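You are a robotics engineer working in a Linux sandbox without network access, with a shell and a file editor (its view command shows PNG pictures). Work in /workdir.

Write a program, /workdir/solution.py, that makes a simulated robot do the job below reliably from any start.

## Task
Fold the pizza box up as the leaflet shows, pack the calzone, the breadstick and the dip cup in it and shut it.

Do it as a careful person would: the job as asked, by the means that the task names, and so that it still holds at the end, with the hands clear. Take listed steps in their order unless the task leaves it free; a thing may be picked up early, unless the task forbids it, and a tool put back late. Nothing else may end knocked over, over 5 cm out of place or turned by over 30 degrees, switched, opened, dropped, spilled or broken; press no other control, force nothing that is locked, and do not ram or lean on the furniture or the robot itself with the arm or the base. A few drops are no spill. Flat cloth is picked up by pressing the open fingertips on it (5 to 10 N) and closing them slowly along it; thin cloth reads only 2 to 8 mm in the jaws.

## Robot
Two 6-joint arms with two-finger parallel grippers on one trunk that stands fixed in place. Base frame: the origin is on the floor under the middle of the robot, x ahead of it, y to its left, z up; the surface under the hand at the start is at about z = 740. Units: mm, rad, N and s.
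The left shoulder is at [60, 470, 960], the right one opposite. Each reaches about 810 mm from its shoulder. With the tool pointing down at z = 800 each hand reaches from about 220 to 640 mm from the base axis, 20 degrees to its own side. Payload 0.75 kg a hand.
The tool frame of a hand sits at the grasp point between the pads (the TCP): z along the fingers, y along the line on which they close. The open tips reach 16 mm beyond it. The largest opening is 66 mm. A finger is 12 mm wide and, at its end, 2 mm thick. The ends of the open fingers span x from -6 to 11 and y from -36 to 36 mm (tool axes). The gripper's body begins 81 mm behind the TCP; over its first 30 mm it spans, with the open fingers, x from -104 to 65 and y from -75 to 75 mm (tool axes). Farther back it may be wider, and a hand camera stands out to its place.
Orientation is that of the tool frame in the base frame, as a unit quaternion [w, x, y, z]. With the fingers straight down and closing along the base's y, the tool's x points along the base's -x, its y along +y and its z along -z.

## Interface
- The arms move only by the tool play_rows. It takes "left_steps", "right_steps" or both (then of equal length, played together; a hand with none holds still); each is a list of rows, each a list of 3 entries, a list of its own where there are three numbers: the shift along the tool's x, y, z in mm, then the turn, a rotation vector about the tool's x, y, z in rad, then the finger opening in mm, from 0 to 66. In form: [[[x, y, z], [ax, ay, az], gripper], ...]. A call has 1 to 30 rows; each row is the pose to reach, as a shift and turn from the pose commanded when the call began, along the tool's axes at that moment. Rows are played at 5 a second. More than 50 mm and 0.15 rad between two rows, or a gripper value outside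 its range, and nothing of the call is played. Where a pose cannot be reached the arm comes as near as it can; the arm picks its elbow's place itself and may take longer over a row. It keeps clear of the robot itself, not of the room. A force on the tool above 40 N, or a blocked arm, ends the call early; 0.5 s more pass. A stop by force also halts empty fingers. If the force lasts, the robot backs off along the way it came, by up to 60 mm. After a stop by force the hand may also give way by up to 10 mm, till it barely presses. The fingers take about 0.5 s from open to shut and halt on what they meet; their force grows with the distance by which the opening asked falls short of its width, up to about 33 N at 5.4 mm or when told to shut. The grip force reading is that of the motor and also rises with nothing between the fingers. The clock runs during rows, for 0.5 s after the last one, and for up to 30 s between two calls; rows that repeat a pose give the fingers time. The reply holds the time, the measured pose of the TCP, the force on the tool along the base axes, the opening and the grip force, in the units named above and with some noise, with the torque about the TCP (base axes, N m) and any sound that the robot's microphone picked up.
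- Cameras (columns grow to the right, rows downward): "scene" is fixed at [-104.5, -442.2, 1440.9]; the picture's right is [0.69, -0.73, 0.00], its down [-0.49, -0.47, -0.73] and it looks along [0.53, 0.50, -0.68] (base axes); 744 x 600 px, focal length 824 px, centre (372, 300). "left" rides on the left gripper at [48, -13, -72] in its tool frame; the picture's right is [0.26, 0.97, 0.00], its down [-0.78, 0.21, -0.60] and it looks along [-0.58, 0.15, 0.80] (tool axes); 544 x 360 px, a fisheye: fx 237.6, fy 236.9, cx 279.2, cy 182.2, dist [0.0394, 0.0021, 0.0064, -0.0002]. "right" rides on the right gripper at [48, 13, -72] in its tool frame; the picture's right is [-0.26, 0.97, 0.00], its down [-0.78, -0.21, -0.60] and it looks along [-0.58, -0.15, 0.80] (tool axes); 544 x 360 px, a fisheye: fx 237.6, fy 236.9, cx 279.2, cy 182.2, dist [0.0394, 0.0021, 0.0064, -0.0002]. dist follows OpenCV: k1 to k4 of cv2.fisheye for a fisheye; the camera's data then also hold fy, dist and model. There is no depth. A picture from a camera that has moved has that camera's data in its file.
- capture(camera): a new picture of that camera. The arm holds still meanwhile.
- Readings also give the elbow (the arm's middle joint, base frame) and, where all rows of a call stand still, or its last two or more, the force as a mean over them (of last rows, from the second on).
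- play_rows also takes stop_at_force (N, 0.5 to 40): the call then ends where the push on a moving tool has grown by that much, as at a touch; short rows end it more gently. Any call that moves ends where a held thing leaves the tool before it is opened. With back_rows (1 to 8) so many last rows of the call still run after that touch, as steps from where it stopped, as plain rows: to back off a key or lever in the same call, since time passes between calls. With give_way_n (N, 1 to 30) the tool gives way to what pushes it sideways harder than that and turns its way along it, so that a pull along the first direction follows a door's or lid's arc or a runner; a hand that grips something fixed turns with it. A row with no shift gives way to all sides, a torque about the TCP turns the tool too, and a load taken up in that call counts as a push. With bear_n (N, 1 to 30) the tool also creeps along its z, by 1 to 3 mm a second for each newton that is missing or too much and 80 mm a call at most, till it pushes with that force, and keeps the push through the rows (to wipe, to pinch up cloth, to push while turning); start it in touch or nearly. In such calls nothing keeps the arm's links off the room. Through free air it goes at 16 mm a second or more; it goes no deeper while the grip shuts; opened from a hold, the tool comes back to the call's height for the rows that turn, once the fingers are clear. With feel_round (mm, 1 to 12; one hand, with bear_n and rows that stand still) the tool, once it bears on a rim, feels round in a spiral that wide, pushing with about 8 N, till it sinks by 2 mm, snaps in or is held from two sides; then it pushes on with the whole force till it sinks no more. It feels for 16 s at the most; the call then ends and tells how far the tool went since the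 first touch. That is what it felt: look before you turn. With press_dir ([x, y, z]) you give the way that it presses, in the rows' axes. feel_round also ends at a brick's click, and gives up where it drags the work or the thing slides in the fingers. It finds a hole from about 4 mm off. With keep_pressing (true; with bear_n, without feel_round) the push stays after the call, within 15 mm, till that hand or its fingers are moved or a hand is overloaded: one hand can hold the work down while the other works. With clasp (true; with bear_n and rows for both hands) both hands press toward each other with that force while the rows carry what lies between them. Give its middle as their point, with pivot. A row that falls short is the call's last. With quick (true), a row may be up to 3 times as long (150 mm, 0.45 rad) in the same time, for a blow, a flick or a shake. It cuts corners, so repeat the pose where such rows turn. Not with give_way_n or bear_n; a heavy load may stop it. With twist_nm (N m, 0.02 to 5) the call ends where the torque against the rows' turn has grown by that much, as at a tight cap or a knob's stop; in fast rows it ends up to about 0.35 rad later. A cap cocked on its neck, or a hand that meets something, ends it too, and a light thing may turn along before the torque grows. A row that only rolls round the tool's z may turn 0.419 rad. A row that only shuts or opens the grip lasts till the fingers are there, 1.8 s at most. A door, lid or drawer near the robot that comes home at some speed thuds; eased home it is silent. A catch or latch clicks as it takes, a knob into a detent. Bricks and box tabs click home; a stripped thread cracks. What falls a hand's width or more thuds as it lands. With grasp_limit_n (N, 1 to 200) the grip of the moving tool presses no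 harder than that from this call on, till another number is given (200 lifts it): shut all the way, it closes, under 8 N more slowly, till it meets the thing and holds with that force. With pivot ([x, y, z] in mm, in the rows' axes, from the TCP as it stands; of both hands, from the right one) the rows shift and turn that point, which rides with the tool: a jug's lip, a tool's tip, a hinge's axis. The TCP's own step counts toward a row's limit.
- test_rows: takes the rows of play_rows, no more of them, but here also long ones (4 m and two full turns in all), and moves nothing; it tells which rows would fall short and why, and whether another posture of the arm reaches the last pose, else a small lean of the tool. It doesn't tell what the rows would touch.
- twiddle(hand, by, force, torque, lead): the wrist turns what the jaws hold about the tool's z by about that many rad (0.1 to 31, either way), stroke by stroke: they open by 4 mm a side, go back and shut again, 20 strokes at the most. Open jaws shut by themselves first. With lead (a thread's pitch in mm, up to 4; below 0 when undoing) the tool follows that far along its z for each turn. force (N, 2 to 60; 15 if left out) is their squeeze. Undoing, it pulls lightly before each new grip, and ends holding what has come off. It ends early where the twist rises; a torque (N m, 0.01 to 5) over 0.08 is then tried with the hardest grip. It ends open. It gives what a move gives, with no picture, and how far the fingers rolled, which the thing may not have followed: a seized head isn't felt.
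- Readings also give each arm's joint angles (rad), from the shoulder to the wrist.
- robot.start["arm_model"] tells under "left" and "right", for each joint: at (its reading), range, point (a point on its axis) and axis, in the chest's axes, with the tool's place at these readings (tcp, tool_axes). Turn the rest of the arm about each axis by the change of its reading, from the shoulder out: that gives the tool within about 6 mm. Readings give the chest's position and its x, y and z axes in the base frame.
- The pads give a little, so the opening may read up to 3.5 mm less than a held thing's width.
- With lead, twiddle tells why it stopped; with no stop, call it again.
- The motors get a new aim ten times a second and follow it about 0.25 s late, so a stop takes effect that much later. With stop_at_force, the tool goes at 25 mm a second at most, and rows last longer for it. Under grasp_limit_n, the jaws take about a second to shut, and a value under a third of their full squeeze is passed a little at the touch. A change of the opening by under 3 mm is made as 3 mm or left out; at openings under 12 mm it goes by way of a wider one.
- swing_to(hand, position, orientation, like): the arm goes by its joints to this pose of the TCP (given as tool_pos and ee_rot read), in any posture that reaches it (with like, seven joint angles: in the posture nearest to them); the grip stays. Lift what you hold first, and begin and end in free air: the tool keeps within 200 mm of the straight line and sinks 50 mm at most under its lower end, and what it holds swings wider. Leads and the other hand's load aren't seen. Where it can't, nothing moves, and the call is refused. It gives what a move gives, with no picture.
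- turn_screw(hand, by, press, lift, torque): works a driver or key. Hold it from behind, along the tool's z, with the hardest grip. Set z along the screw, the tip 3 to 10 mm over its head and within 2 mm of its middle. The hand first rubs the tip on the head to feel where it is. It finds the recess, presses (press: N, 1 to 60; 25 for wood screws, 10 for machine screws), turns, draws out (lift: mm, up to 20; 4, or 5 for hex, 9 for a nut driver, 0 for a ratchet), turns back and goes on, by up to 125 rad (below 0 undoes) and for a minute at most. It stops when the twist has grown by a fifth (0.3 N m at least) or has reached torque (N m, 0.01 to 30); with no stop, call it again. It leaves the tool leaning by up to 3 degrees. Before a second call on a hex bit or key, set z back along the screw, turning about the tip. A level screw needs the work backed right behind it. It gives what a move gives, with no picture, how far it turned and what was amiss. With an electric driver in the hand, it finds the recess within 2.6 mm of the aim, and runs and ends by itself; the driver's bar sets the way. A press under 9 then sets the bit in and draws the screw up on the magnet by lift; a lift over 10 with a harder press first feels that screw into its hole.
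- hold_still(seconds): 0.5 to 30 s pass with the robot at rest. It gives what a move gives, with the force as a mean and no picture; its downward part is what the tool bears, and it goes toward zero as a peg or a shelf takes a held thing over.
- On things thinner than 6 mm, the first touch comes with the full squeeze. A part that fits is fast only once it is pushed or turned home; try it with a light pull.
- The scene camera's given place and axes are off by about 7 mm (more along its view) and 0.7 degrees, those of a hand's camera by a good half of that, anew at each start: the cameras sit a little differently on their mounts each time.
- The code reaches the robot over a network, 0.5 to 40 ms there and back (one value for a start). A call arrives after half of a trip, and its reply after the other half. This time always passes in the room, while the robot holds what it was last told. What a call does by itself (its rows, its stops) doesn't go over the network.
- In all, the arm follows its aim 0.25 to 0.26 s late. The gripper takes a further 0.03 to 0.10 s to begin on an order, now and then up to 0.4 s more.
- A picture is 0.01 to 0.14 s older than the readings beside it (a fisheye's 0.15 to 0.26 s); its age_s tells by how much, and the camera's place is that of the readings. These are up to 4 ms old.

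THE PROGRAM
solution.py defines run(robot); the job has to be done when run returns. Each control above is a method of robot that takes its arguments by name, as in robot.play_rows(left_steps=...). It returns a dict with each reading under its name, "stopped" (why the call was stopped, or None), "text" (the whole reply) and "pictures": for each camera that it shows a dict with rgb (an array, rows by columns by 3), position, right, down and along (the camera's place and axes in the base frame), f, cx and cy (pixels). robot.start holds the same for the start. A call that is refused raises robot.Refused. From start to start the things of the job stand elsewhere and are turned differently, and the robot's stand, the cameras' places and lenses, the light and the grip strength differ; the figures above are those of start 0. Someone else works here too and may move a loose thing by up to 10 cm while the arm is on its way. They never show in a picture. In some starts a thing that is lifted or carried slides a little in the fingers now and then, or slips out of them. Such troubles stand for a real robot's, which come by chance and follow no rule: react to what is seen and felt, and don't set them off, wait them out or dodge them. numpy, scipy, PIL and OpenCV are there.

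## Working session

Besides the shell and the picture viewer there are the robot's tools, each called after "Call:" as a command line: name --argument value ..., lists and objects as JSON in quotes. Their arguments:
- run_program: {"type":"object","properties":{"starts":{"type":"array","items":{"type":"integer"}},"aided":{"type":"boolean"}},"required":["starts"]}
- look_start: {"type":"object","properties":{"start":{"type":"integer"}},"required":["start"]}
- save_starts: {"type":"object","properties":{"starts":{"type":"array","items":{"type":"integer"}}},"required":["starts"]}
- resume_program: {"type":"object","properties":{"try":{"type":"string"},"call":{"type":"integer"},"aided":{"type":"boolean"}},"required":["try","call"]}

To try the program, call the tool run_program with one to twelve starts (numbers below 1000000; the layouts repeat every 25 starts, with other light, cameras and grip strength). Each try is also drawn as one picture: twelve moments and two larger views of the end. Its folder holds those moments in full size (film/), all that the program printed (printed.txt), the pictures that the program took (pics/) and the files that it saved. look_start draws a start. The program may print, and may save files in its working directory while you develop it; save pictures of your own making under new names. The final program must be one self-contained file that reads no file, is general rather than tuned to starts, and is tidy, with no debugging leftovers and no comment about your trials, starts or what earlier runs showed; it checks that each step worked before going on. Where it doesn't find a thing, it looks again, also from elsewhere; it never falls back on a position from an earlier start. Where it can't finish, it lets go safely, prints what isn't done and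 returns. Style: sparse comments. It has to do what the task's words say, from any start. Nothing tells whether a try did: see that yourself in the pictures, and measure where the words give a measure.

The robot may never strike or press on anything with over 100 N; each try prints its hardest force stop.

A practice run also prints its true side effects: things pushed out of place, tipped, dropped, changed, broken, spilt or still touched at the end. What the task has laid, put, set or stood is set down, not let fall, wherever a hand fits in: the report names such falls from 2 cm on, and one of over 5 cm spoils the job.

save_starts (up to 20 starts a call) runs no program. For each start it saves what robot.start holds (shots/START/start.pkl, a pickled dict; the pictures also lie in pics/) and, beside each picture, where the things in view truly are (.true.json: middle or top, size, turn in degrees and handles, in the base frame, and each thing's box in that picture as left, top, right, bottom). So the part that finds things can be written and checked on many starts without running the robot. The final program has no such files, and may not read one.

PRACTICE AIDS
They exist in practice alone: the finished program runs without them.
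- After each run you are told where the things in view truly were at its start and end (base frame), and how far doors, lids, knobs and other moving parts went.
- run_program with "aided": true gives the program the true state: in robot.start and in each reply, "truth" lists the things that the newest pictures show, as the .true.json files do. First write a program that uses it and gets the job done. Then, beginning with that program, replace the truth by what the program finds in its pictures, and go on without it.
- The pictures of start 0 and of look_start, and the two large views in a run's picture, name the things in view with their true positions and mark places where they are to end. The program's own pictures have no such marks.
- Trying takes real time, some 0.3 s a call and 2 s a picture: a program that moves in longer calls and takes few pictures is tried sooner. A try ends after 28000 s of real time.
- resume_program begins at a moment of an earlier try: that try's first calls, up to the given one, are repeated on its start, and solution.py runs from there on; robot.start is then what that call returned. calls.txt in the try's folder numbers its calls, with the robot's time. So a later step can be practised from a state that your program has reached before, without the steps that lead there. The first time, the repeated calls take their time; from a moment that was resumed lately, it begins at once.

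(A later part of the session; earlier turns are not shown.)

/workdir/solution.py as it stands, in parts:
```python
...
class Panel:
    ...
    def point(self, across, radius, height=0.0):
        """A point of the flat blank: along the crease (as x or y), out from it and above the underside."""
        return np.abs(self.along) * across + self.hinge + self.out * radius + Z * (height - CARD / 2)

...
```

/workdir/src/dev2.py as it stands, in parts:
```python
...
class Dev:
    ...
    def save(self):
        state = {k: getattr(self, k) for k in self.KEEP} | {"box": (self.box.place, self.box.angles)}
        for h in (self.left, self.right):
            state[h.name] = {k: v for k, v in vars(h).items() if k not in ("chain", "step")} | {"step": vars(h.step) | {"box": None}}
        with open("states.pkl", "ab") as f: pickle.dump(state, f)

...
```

```bash
cd /workdir && cat > endm.py <<'P'
import sys,glob
from PIL import Image, ImageDraw
run=sys.argv[1]
ds=sorted(glob.glob(f'runs/{run}_start*'))
W=Image.new('RGB',(4*400,((len(ds)+3)//4)*380))
for j,d in enumerate(ds):
    f=sorted(glob.glob(d+'/film/*.png'))[-1]
    im=Image.open(f).convert('RGB')
    im=im.crop((180,190,580,570)).point(lambda v:int(255*(v/255)**0.8))
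    ImageDraw.Draw(im).text((4,4),d.split('_')[-1],fill=(255,255,0))
    W.paste(im,((j%4)*400,(j//4)*380))
W.save('v/end.png')
P
python3 endm.py 096; sed -n 1480,1851p solution.py | head -5; grep -n "^def \|^class \|    def " solution.py | sed -n 75,200p
```

```text
        way = self.plan_held(arm, ways, steps, "raise the back wall", ["flap", "lid"], FLOOR_SPOTS, [self.box.bent({"back": 90, "lid": 32})])
        above, start, *_, end, away = self.approach(arm, steps, way)
        self.go(arm, above, start, pace=15)
        path = [at(way, a) for a in np.linspace(first, 90, 7)] + [at(way, 90, a) for a in (12, 24, 36)]
        self.expect({"back": 36, "lid": 10})
562:    def park(self, arm):
565:    def travel(self, arm, goal):
583:def each(frames, points):
587:def sample(image, pixels):
592:def spread(shift, yaw, height=1.0, tilt=0.25, creases={}):
597:class View:
600:    def __init__(self, picture, arm, other):
619:    def balance(self, rgb):
634:    def placed(self, offset, mount):
639:    def project(self, points):
646:    def on_plane(self, pixels, height):
655:    def unhidden(self, other):
671:    def silhouette(self, box, shrink=1):
678:    def edges(self, box, radius):
703:    def fit(self, box, sigma, x=None, radii=(9, 6, 4, 3, 3)):
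710:            def miss(x):
724:class Fit:
727:    def __init__(self, box, x, hits, shown, stray, covariance=None):
732:def search(views, box, sigma, earlier=None, rounds=10, crowd=120):
734:    def score(x):
748:def rescan(views, box, sigma, fits):
752:        def score(turns):
762:def merged(box, fits, sigma):
778:class Item(namedtuple("Item", "foot heading size misfit")):
779:    def balls(self):
785:class Eyes(Rig):
788:    def __init__(self, robot):
794:    def snap(self, arm):
797:    def view(self, arm, points, eye, roll=None):
821:    def map_table(self, view):
836:    def list_things(self):
846:    def find_blank(self, view, guess, shift, yaw):
851:    def adjust(self, sights):
853:        def misfits(x):
870:    def survey(self, arm, sights):
891:    def calibrate(self):
904:    def track(self, views, creases={}, shift=4, yaw=1.5):
914:    def glance(self, arm):
922:    def inspect(self, arm, creases={}, aside=0):
945:    def footing(self, view, pixels):
953:    def paleness(self, view, pixels):
958:    def find_food(self, view, foot=None, tolerance=0.18):
1001:def crease_torque(name, angle):
1008:def springback(angle):
1013:def leans(headings, tilts):
1018:class Pinch:
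1021:    def __init__(self, box, name, across, lean, side):
1029:    def step(self, tilt, width, press=0, z=0, order=None, share=0, shove=0):
1035:    def heights(self, arm):
1040:class Hands(Eyes):
1043:    def plan(self, arm, ways, steps_of, what, touch=(), beside=None):
1044:        def ease():
1053:    def plan_held(self, arm, ways, steps_of, what, touch, spots, later=()):
1064:    def approach(self, arm, steps_of, way):
1077:    def swept(self, arm, steps):
1081:    def expect(self, angles):
1084:    def let_go(self, arm):
1088:    def take_card(self, arm, force):
1093:    def lean_axes(self, tilt, lean, side):
1097:    def press_ways(self, arm, spots):
1103:    def hold(self, arm, spots, beside, later=(), touch=(), force=20):
1104:        def steps(way):
1114:    def drag(self, goal, arms, press=11):
1116:        def steps(way):
1150:    def level(self, arm, pinch):
1163:    def pinch(self, arm, name, middle, top):
1165:        def steps(way):
1187:    def bite(self, arm, pinch, name, low, top):
1189:        def at(tilt, width, share=0):
1219:    def make_room(self, arm, steps):
1225:    def sweep(self, arm, name, top, middle, overlap, spots):
1230:        def at(way, angle, load=0):
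1236:        def steps(way):
1260:    def turn_ear(self, arm, name, top=168):
1265:        def at(way, angle, side=min(upright, 80), width=0, lead=0):
1275:        def steps(way):
1291:    def take_wall(self, arm, name, beside, later=()):
1293:        def steps(way):
1309:    def carry(self, goal, arm, name):
1318:    def raise_front(self, arm):
1322:        def under(way, reach):
1326:        def at(way, angle, clear=0, load=0):
1332:        def steps(way):
1351:    def crease_top(self, arm):
1355:        def at(way, angle, load=0):
1360:        def steps(way):
1376:    def roll(self, arm):
1380:        def at(way, angles, tilt, width, radius, force=0, clear=0):
1389:        def backed(way, angles, low, force, widest=66):
1396:        def steps(way):
1429:    def press_front(self, arm, across, force, tilts, later=()):
1431:        def steps(R):
1443:    def lift_lid(self, arm):
1445:        def at(way, back, width=0):
1453:        def steps(way):
1466:    def raise_back(self, arm):
1470:        def at(way, back, lid=bent, clear=0):
1475:        def steps(way):
1488:    def put_in(self, arm, name, food):
1496:        def grasp(heading, tilt, cant, roll):
1500:        def steps(way):
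1543:    def shut(self):
1548:        def behind(side, back, lid, radius, clear=0, force=0):
1555:        def backing(side, lid, force=3, shove=0):
1560:        def over(side):
1565:        def tucking(side, lid, flap, clear=0, force=0):
1572:        def tuck(side):
1596:    def press_lid(self):
1598:        def steps(side):
1618:class Job(Hands):
1621:    def __init__(self, robot):
1625:    def back_off(self):
1638:    def until(self, what, done, act, look, tries=5):
1655:    def places(self):
1668:    def make_way(self, ease):
1683:    def settle(self, tolerance=12):
1706:    def bend(self, name, least, act, also=(), tries=5):
1707:        def look():
1712:    def side_walls(self):
1720:    def ears(self):
1724:    def front_wall(self):
1727:    def inner_wall(self):
1728:        def clicked():
1731:        def look():
1734:        def press():
1750:    def wings_and_flap(self):
```

View /workdir/v/end.png

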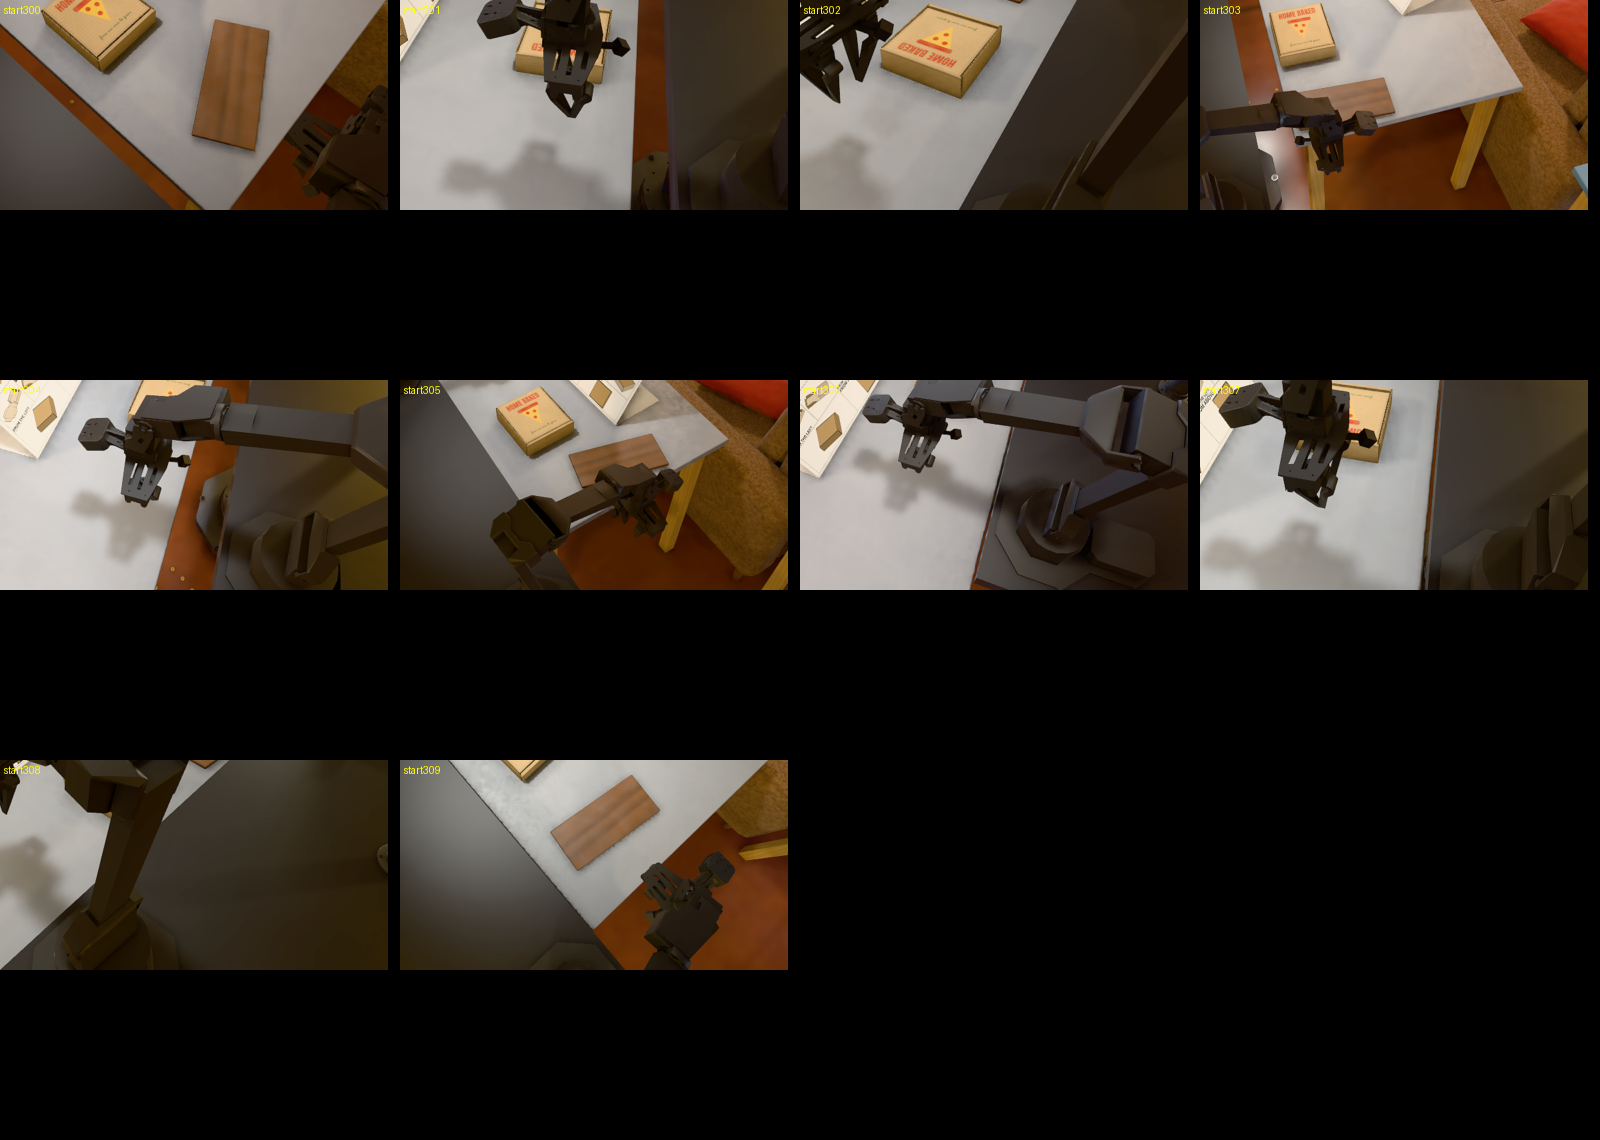

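```bash
cd /workdir && sed -n 1488,1851p solution.py
```

```text
    def put_in(self, arm, name, food):
        """Carry a thing to its place in the box and set it down."""
        (_, width), slot = FOOD[name]
        wide = min(66, width + 18)
        self.packed.pop(name, None)
        self.aisle = max(-80, min(food[name].foot[1] + 55, 0))
        self.loose = np.vstack([np.empty((0, 4))] + [item.balls() for other, item in food.items() if other != name])

        def grasp(heading, tilt, cant, roll):
            R = leaning(heading, tilt)
            return turn(cross(R[:, 1], Z) * rad(cant)) @ R @ turn(Z * rad(roll))

        def steps(way):
            heading, spin, tilt, cant, rock, roll = way
            R = grasp(food[name].heading + heading, tilt, cant, roll)
            rise = 2.5 + 6 * np.sin(rad(tilt)) + wide / 2 * np.sin(rad(abs(cant)))
            take = finger(food[name].foot + Z * rise, R, wide)
            rise += (width / 2 + 4) * np.sin(rad(abs(rock)))
            put = finger(apply(self.box.place, [*slot, CARD + rise]), grasp(self.box.yaw + spin, tilt, cant + rock, roll), width + 8)
            high = [step.moved(Z * (TABLE + 62 - foot)) for step, foot in ((take, food[name].foot[2]), (put, TABLE + CARD))]
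            return [take.moved(Z * 25 - 45 * R[:, 2]), take, *high, put, put.moved(Z * 45 - 30 * put.T[:3, 2])]

        round_one = name == "dip cup"
        cants = (0,) if round_one else (0, 4, -4, 8, -8)
        ways = [(tilt / 80 + abs(cant) / 7 + abs(rock) / 30 + abs(spin + 90) / 200, (heading, spin, tilt, cant, rock, roll))
                for heading in range(0, 360, 20 if round_one else 180) for spin in ((-90, -105, -120) if round_one else (-90,))
                for tilt in range(0, 46, 6) for cant in cants for rock in cants for roll in (0, 180)]
        way = self.plan(arm, ways, steps, f"pack the {name}", beside=NOTHING)
        self.make_room(arm, steps(way))
        self.travel(arm, steps(way)[0])
        seen = self.find_food(self.snap(arm), food[name].foot[2], 0.4 if round_one else 0.18).get(name)
        if seen is None or np.linalg.norm((seen.foot - food[name].foot)[:2]) > 12:
            raise Again(f"the {name} has moved")
        across = steps(way)[1].T[:3, 1] * [1, 1, 0]
        food[name] = food[name]._replace(foot=food[name].foot + across * (across @ (seen.foot - food[name].foot)))
        above, take, lifted, over, put, away = steps(way)
        self.go(arm, above, take.moved(Z * 15), pace=20)
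        self.go(arm, take.moved(-Z * 7), pace=6)
        take = take.moved(Z * (arm.at[2, 3] + 1 - take.T[2, 3]))
        self.go(arm, take)
        self.go(arm, take.moved(Z * np.clip(take.T[2, 3] - arm.at[2, 3], -2, 2)))
        self.handled.add(name)
        self.grip(arm, 0, 4, grasp_limit_n=4)
        if not width - 12 < arm.width < width + 6:
            raise Again(f"the {name} is not in the fingers")
        for goals, pace in (([lifted, over], 18), ([put.moved(Z * 12)], 18), ([put], 4)):
            if not self.play({arm: arm.line([goal.moved(width=0) for goal in goals], pace)}) and arm.width > width - 14:
                self.go(arm, goals[-1].moved(width=0), pace=pace)
            if arm.width < width - 14:
                raise Again(f"the {name} slipped out")
        food[name] = food[name]._replace(foot=apply(self.box.place, [*slot, CARD]), heading=self.box.yaw + 90)
        self.packed[name] = Item(np.array([*slot, CARD]), 90, food[name].size, 0).balls()
        self.grip(arm, put.width)
        self.go(arm, put.moved(Z * 25), away, pace=15, grasp_limit_n=200)

    def shut(self):
        """The left hand brings the lid over and backs the box; the right tucks the flap in and presses the lid home."""
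        L, R = self.left, self.right
        back, lid, flap = (self.box.angles[name] for name in ("back", "lid", "flap"))

        def behind(side, back, lid, radius, clear=0, force=0):
            bent = self.box.bent({"back": back, "lid": lid})
            F = bent.frame("lid")
            step = finger(apply(F, PANELS["lid"].point(0, radius, -clear)), self.lean_axes(-42, 0, side), 64, -side, F[:3, 2] * force)
            step.box = bent
            return step

        def backing(side, lid, force=3, shove=0):
            step = behind(side, 90, lid, 47 / np.sin(rad(lid)) + 1.5 / np.tan(rad(lid)), 0, force)
            step.push = step.push - shove * self.box.place[:3, 1]
            return step

        def over(side):
            keys = [(back, lid, 160, 30, 0), (back + 8, lid, 155, 6, 0), (70, lid + 4, 125, 2, 1), (89, lid + 10, 75, 2, 2),
                    (90, 35, 58, 1, 3), (90, 50, 54, 1, 3)]
            return [behind(side, np.clip(b, back, 90), np.clip(l, lid, 60), *rest) for b, l, *rest in keys] + [backing(side, 62)]

        def tucking(side, lid, flap, clear=0, force=0):
            bent = self.box.bent({"back": 90, "lid": lid, "flap": flap})
            F = bent.frame("flap")
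            step = finger(apply(F, PANELS["flap"].point(0, 22, -clear - 1)), self.lean_axes(45, 0, side), 0, push=F[:3, 2] * force)
            step.box = bent
            return step

        def tuck(side):
            return [tucking(side, 61, flap, 45), tucking(side, 61, flap, 4), tucking(side, 63, 85, 0, 2), tucking(side, 63, 114, 0, 3),
                    tucking(side, 69, 114, 0, 3), tucking(side, 75, 114, 0, 3), tucking(side, 80, 112, 0, 3)]

        sides, touch = [(0, 1), (0, -1)], ["lid", "flap", "back", "top", "inner", "front"]
        left = self.plan(L, sides, over, "bring the lid over", touch, NOTHING)
        right = self.plan(R, sides, tuck, "tuck the flap in", touch, self.swept(L, over(left)[-1:]))
        away = self.press_front(R, 0, 12, (40, 30, 48, 20), [over(left)[-1].box])
        start, *path = over(left)
        self.travel(L, start)
        self.go(L, *path, pace=12)
        self.box = path[-1].box
        self.go(R, *away, away[-1].moved(-30 * self.box.place[:3, 1]))
        start, *path = tuck(right)
        self.travel(R, start)
        for step in path:
            self.do({R: R.line([step], 8), L: L.line([backing(left, step.box.angles["lid"] + 1, 4, 2)], 2)})
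        self.go(L, backing(left, 83, 7, 2), pace=5)
        self.go(R, R.step.moved(-25 * self.box.place[:3, 1] + Z * 10))
        self.go(L, backing(left, 87, 7), pace=4)
        self.expect({"back": 89, "lid": 90, "flap": 90})
        self.go(R, R.step.moved(Z * 35))
        self.press_lid()

    def press_lid(self):
        """Press the lid's front down flush with the walls, and take both hands away."""
        def steps(side):
            top = corner(apply(self.box.place, [0, -62, 54]), self.lean_axes(40, 0, side), 0)
            return [top.moved(Z * (25 + 3 * max(0, 178 - self.box.angles["back"] - self.box.angles["lid"]))), top]

        L, R = self.left, self.right
        turned = [(gap(steps(side)[0].T, R.step.T)[1], side) for side in (1, -1)]
        if not np.any(L.step.push):
            self.park(L)
        above, top = steps(self.plan(R, turned, steps, "press the lid", list(PANELS)))
        self.travel(R, above)
        self.go(R, top, top.moved(push=-Z * 2), pace=5)
        self.expect({"back": 89, "lid": 91, "flap": 90})
        if np.any(L.step.push):
            self.go(L, L.step.moved(), *[L.step.moved(Z * z + 15 * self.box.place[:3, 1]) for z in (15, 70)])
        self.go(R, top, top.moved(Z * 30), top.moved(Z * 90 - 100 * self.box.place[:3, 1]), pace=8)


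TRAY = ["near side", "far side", *FRONT_EARS, *DOUBLE_WALL]


class Job(Hands):
    """The leaflet's steps, each repeated until a look shows that it worked."""

    def __init__(self, robot):
        super().__init__(robot)
        self.ideal = None

    def back_off(self):
        """Let go with both hands and draw the fingers out along their own length."""
        for arm in sorted((self.left, self.right), key=lambda arm: np.any(arm.step.push)):
            if arm.at[2, 3] > TABLE + 170 and not np.any(arm.step.push):
                continue
            step = Step(arm.at, min(66, arm.width + 14))
            self.play({arm: [Step(arm.at, arm.width)] + [step] * 2}, grasp_limit_n=200)
            way = [step.moved(-s * step.T[:3, 2] + Z * s / 8) for s in np.arange(15, 121, 15)]
            while way and self.merit(arm, [step] + way, list(PANELS), NOTHING) < -1:
                way.pop()
            if way:
                self.play({arm: arm.line(way)})

    def until(self, what, done, act, look, tries=5):
        ideal = self.ideal
        for _ in range(tries):
            if done():
                break
            try:
                self.settle(30)
                act()
            except Stuck as trouble:
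                self.back_off()
                if isinstance(trouble, NoWay):
                    self.make_way(trouble.ease)
            look()
        self.ideal = ideal
        if not done():
            raise Stuck(f"could not {what}")

    def places(self):
        """Where the box would stand on the table and clear of other things, the nearest to the ideal place first."""
        points = apply(inv(self.box.place), each(self.box.rim_frames(), RIM))
        points = points[points[:, 2] < 40, :2][::2]
        if self.box.angles["front"] + self.box.angles["top"] < 20:
            points = np.vstack([points, [(-30, -212), (0, -212)]])
        ideal = np.array([max(self.ideal[0], self.edge + 98), self.ideal[1]])
        spots = ideal + np.mgrid[-80:41:10, -60:121:5].reshape(2, -1).T
        spots = spots[spots[:, 0] >= max(self.edge + 98, 290)]
        room = cKDTree(self.things[:, :2]).query(spots[:, None] + points, distance_upper_bound=14)[0].min(1)
        spots = spots[room >= min(14, room.max())]
        return [pose([*spot, TABLE]) for spot in sorted(spots, key=lambda spot: np.linalg.norm(spot - ideal))]

    def make_way(self, ease):
        """Slide the box to a place at which a piece of work is well within reach."""
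        box, tried = self.box, []
        for place in self.places():
            if all(gap(place, other)[0] > 14 for _, other in tried):
                self.box = Box(place, box.angles)
                tried.append((ease(), place))
                if tried[-1][0] > 0.4:
                    break
        self.box = box
        merit, place = max(tried, key=lambda pair: pair[0])
        if merit >= 0:
            self.ideal = place[:2, 3]
            self.settle(5)

    def settle(self, tolerance=12):
        """Bring the box to its work place."""
        L, R = self.left, self.right
        for passes in range(7):
            goal = self.places()[0]
            shift, angle = gap(self.box.place, goal)
            if shift < tolerance + 2 * passes and deg(angle) < 0.3 * (tolerance + 2 * passes) or self.box.angles["lid"] > 45:
                return
            goals = [blend(self.box.place, goal, share) for share in (1, 0.5, 0.25)]
            drags = [(self.drag, place, (R, L)) for place in goals]
            drags.insert(1 if shift > tolerance else 3, (self.drag, pose(goal[:3, 3], self.box.place[:3, :3]), (L,)))
            carries = [(self.carry, place, arm, name) for place in goals for arm in (L, R)
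                       for name in ("near side", "far side") if self.box.angles[name] > 80]
            for move, *how in carries + drags:
                try:
                    move(*how)
                except NoWay:
                    continue
                except Stuck:
                    self.back_off()
                break
            self.inspect(L)

    def bend(self, name, least, act, also=(), tries=5):
        def look():
            self.inspect(self.left, {name: 40} | dict(also))

        self.until(f"fold the {name}", lambda: self.box.angles[name] >= least, act, look, tries)

    def side_walls(self):
        self.settle()
        for name in ("near side", "far side"):
            self.bend(name, 28, lambda: self.pinch(self.left, name, 0, 82), tries=15)
        for name in ("near side", "far side"):
            ears = {ear: 15 for ear in CREASES if PANELS[ear].parent == name}
            self.bend(name, 84, lambda: self.sweep(self.left, name, 165, 10, 13, FRONT_SPOTS), ears)

    def ears(self):
        for name in ("near back ear", "far back ear", "near front ear", "far front ear"):
            self.bend(name, 72, lambda: self.turn_ear(self.left, name), {PANELS[name].parent: 6})

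    def front_wall(self):
        self.bend("front", 25, lambda: self.raise_front(self.right), {"top": 15, "inner": 12, "near side": 6})

    def inner_wall(self):
        def clicked():
            return self.clicks >= 2

        def look():
            self.inspect(self.right, {} if clicked() else {"front": 35, "top": 20, "inner": 35})

        def press():
            if pressed and not clicked():
                self.roll(self.right)
            self.go(self.right, *self.press_front(self.right, 0, 25, (0, 8, 16, 24)))
            pressed.append(True)

        self.until("crease the wall's top", lambda: self.box.angles["top"] + self.box.angles["inner"] > 42,
                   lambda: self.crease_top(self.right), lambda: self.inspect(self.left, {"front": 15, "top": 25}))
        self.ideal = (385, 100 - max(0, self.edge - 287))
        pressed = []
        self.settle()
        self.until("roll the inner wall over", lambda: clicked() or self.box.angles["front"] > 78, lambda: self.roll(self.right), look, 6)
        self.fixed |= {name: 90 for name in TRAY}
        self.expect(self.fixed)
        self.until("lock the inner wall", lambda: pressed and clicked(), press, look, 5)

    def wings_and_flap(self):
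        self.settle()
        for name, middle in (("near wing", 245), ("far wing", 245), ("flap", 0)):
            self.bend(name, 54, lambda: self.pinch(self.left, name, middle, 115), tries=15)
        for name in ("near wing", "far wing"):
            self.bend(name, 86, lambda: self.sweep(self.left, name, 178, 225, 10, WING_SPOTS))

    def back_wall(self):
        self.bend("back", 6, lambda: self.lift_lid(self.left), {"back": 15, "lid": 12})
        self.bend("back", 27, lambda: self.raise_back(self.left), {"back": 25, "lid": 20, "flap": 8})

    def seek_food(self, food):
        """Look over the board and the box until all three things are seen."""
        found = {}
        self.let_go(self.right)
        self.park(self.left)
        board = self.things[np.abs(self.things[:, 1] + 180) < 200]
        board = board[board[:, 0] < self.behind + 200]
        places = [item.foot for item in food.values()] or [np.median(board, 0) if len(board) else np.array([450, -200, TABLE])]
        grid = np.mgrid[330:700:120, -320:20:110, TABLE:TABLE + 1].reshape(3, -1).T
        places += [self.box.place[:3, 3], *sorted(grid, key=lambda place: np.linalg.norm(place - places[0]))]
        for place in places:
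            if any(np.linalg.norm(place - item.foot) < 40 for item in found.values()):
                continue
            points = place + np.mgrid[-120:121:60, -50:51:50, 0:1].reshape(3, -1).T
            found = self.find_food(self.view(self.right, points, place + Z * 270)) | found
            if len(found) == len(FOOD):
                return found
        raise Stuck("cannot see the " + " and the ".join(name for name in FOOD if name not in found))

    def pack(self):
        food = {}

        def look():
            food.update(self.seek_food(food))

        def inside(name):
            item = food[name]
            along = turn(Z * rad(item.heading))[:, 0] * (item.size[0] - item.size[1]) / 2
            ends = apply(inv(self.box.place), [item.foot + along, item.foot - along])[:, :2]
            return name in self.packed and np.abs(ends).max() + item.size[1] / 2 < 80

        self.settle()
        look()
        for name in [*FOOD, *FOOD]:
            self.until(f"pack the {name}", lambda: inside(name), lambda: self.put_in(self.right, name, food), look, 8)

    def close(self):
        def lid():
            return self.box.angles["back"] + self.box.angles["lid"]

        def look():
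            self.park(self.right)
            self.inspect(self.left, {"back": 6, "lid": 25, "flap": 8}, 220)

        self.inspect(self.left, {"back": 12, "lid": 12})
        self.until("shut the lid", lambda: lid() > 175, lambda: self.shut() if lid() < 150 else self.press_lid(), look)

    def begin(self):
        self.calibrate()
        self.ideal = (385, 215)
        self.behind = max(385, self.edge + 98) + 175
        with suppress(Stuck):
            for item in self.seek_food({}).values():
                for x, y, _, radius in item.balls():
                    self.tall |= np.linalg.norm(GROUND[..., :2] - [x, y], axis=2) < radius - 3
            self.list_things()

    def withdraw(self):
        """Let go and take both hands away, as far as that can be done."""
        for move in (self.back_off, lambda: self.park(self.right), lambda: self.park(self.left)):
            with suppress(Stuck, self.robot.Refused):
                move()

    def attempt(self, step):
        """Do a step, with a fresh look and another go if it gets stuck; returns what stopped it, if anything."""
        trouble = None
        for _ in range(3):
            try:
                if trouble and self.ideal is not None:
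                    self.inspect(self.left, {name: 10 for name, angle in self.box.angles.items() if angle > 5})
                return step(self)
            except (Stuck, self.robot.Refused, ValueError) as error:
                trouble = error
                self.withdraw()
        return trouble


STEPS = [(Job.begin, "finding the box"), (Job.side_walls, "the side walls"), (Job.ears, "the ears"),
         (Job.front_wall, "the front wall"), (Job.inner_wall, "the inner wall"), (Job.wings_and_flap, "the wings and the flap"),
         (Job.back_wall, "the back wall"), (Job.pack, "packing the food"), (Job.close, "shutting the lid")]


def run(robot):
    job = Job(robot)
    for done, (step, _) in enumerate(STEPS):
        trouble = job.attempt(step)
        if trouble:
            print(f"Stopped: {trouble}. Not done: {', '.join(what for _, what in STEPS[done:])}.")
            return
    job.withdraw()
    print("The box is folded, packed and shut.")
```

```bash
cd /workdir && for s in 300 301 308; do ls runs/096_start$s/pics/*.png | tail -14 | xargs -n1 basename | tr '\n' ' '; echo; done; tail -5 runs/096_start300/calls.txt | cut -c1-200
```

```text
577_right.png 579_right.png 592_right.png 595_right.png 597_right.png 610_right.png 612_right.png 614_left.png 617_left.png 619_right.png 644_left.png 646_left.png 648_left.png 651_left.png 
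519_right.png 533_right.png 535_right.png 537_right.png 551_right.png 553_right.png 555_right.png 568_right.png 570_right.png 572_left.png 575_left.png 577_right.png 602_left.png 604_left.png 
603_right.png 605_right.png 607_right.png 612_right.png 614_right.png 616_right.png 629_right.png 631_right.png 633_left.png 636_left.png 638_right.png 662_left.png 664_left.png 667_left.png 
593 1330.9 s play_rows
594 1331.0 s capture
595 1333.2 s play_rows
596 1340.4 s play_rows
597 1341.2 s play_rows
```

```bash
cd /workdir && cat > endm.py <<'P'
import sys,glob
from PIL import Image, ImageDraw
run=sys.argv[1]
ds=sorted(glob.glob(f'runs/{run}_start*'))
w,h=408,270
W=Image.new('RGB',(4*w,((len(ds)+1)//2)*h))
for j,d in enumerate(ds):
    fs=sorted(glob.glob(d+'/pics/*.png'))
    fs=sorted(fs,key=lambda f:int(f.split('/')[-1].split('_')[0]))
    last_right=max(i for i,f in enumerate(fs) if f.endswith('right.png'))
    lefts=[i for i,f in enumerate(fs[:last_right]) if f.endswith('left.png')]
    packed=max(i for i in range(lefts[-1]) if fs[i].endswith('right.png'))
    for k,f in enumerate((fs[packed],fs[last_right+1])):
        im=Image.open(f).convert('RGB').resize((w,h),Image.LANCZOS).point(lambda v:int(255*(v/255)**0.8))
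        ImageDraw.Draw(im).text((4,4),d.split('_')[-1]+' '+f.split('/')[-1],fill=(255,255,0))
        W.paste(im,(((j%2)*2+k)*w,(j//2)*h))
W.save('v/end.png')
P
python3 endm.py 096
```

```text
(no output)
```

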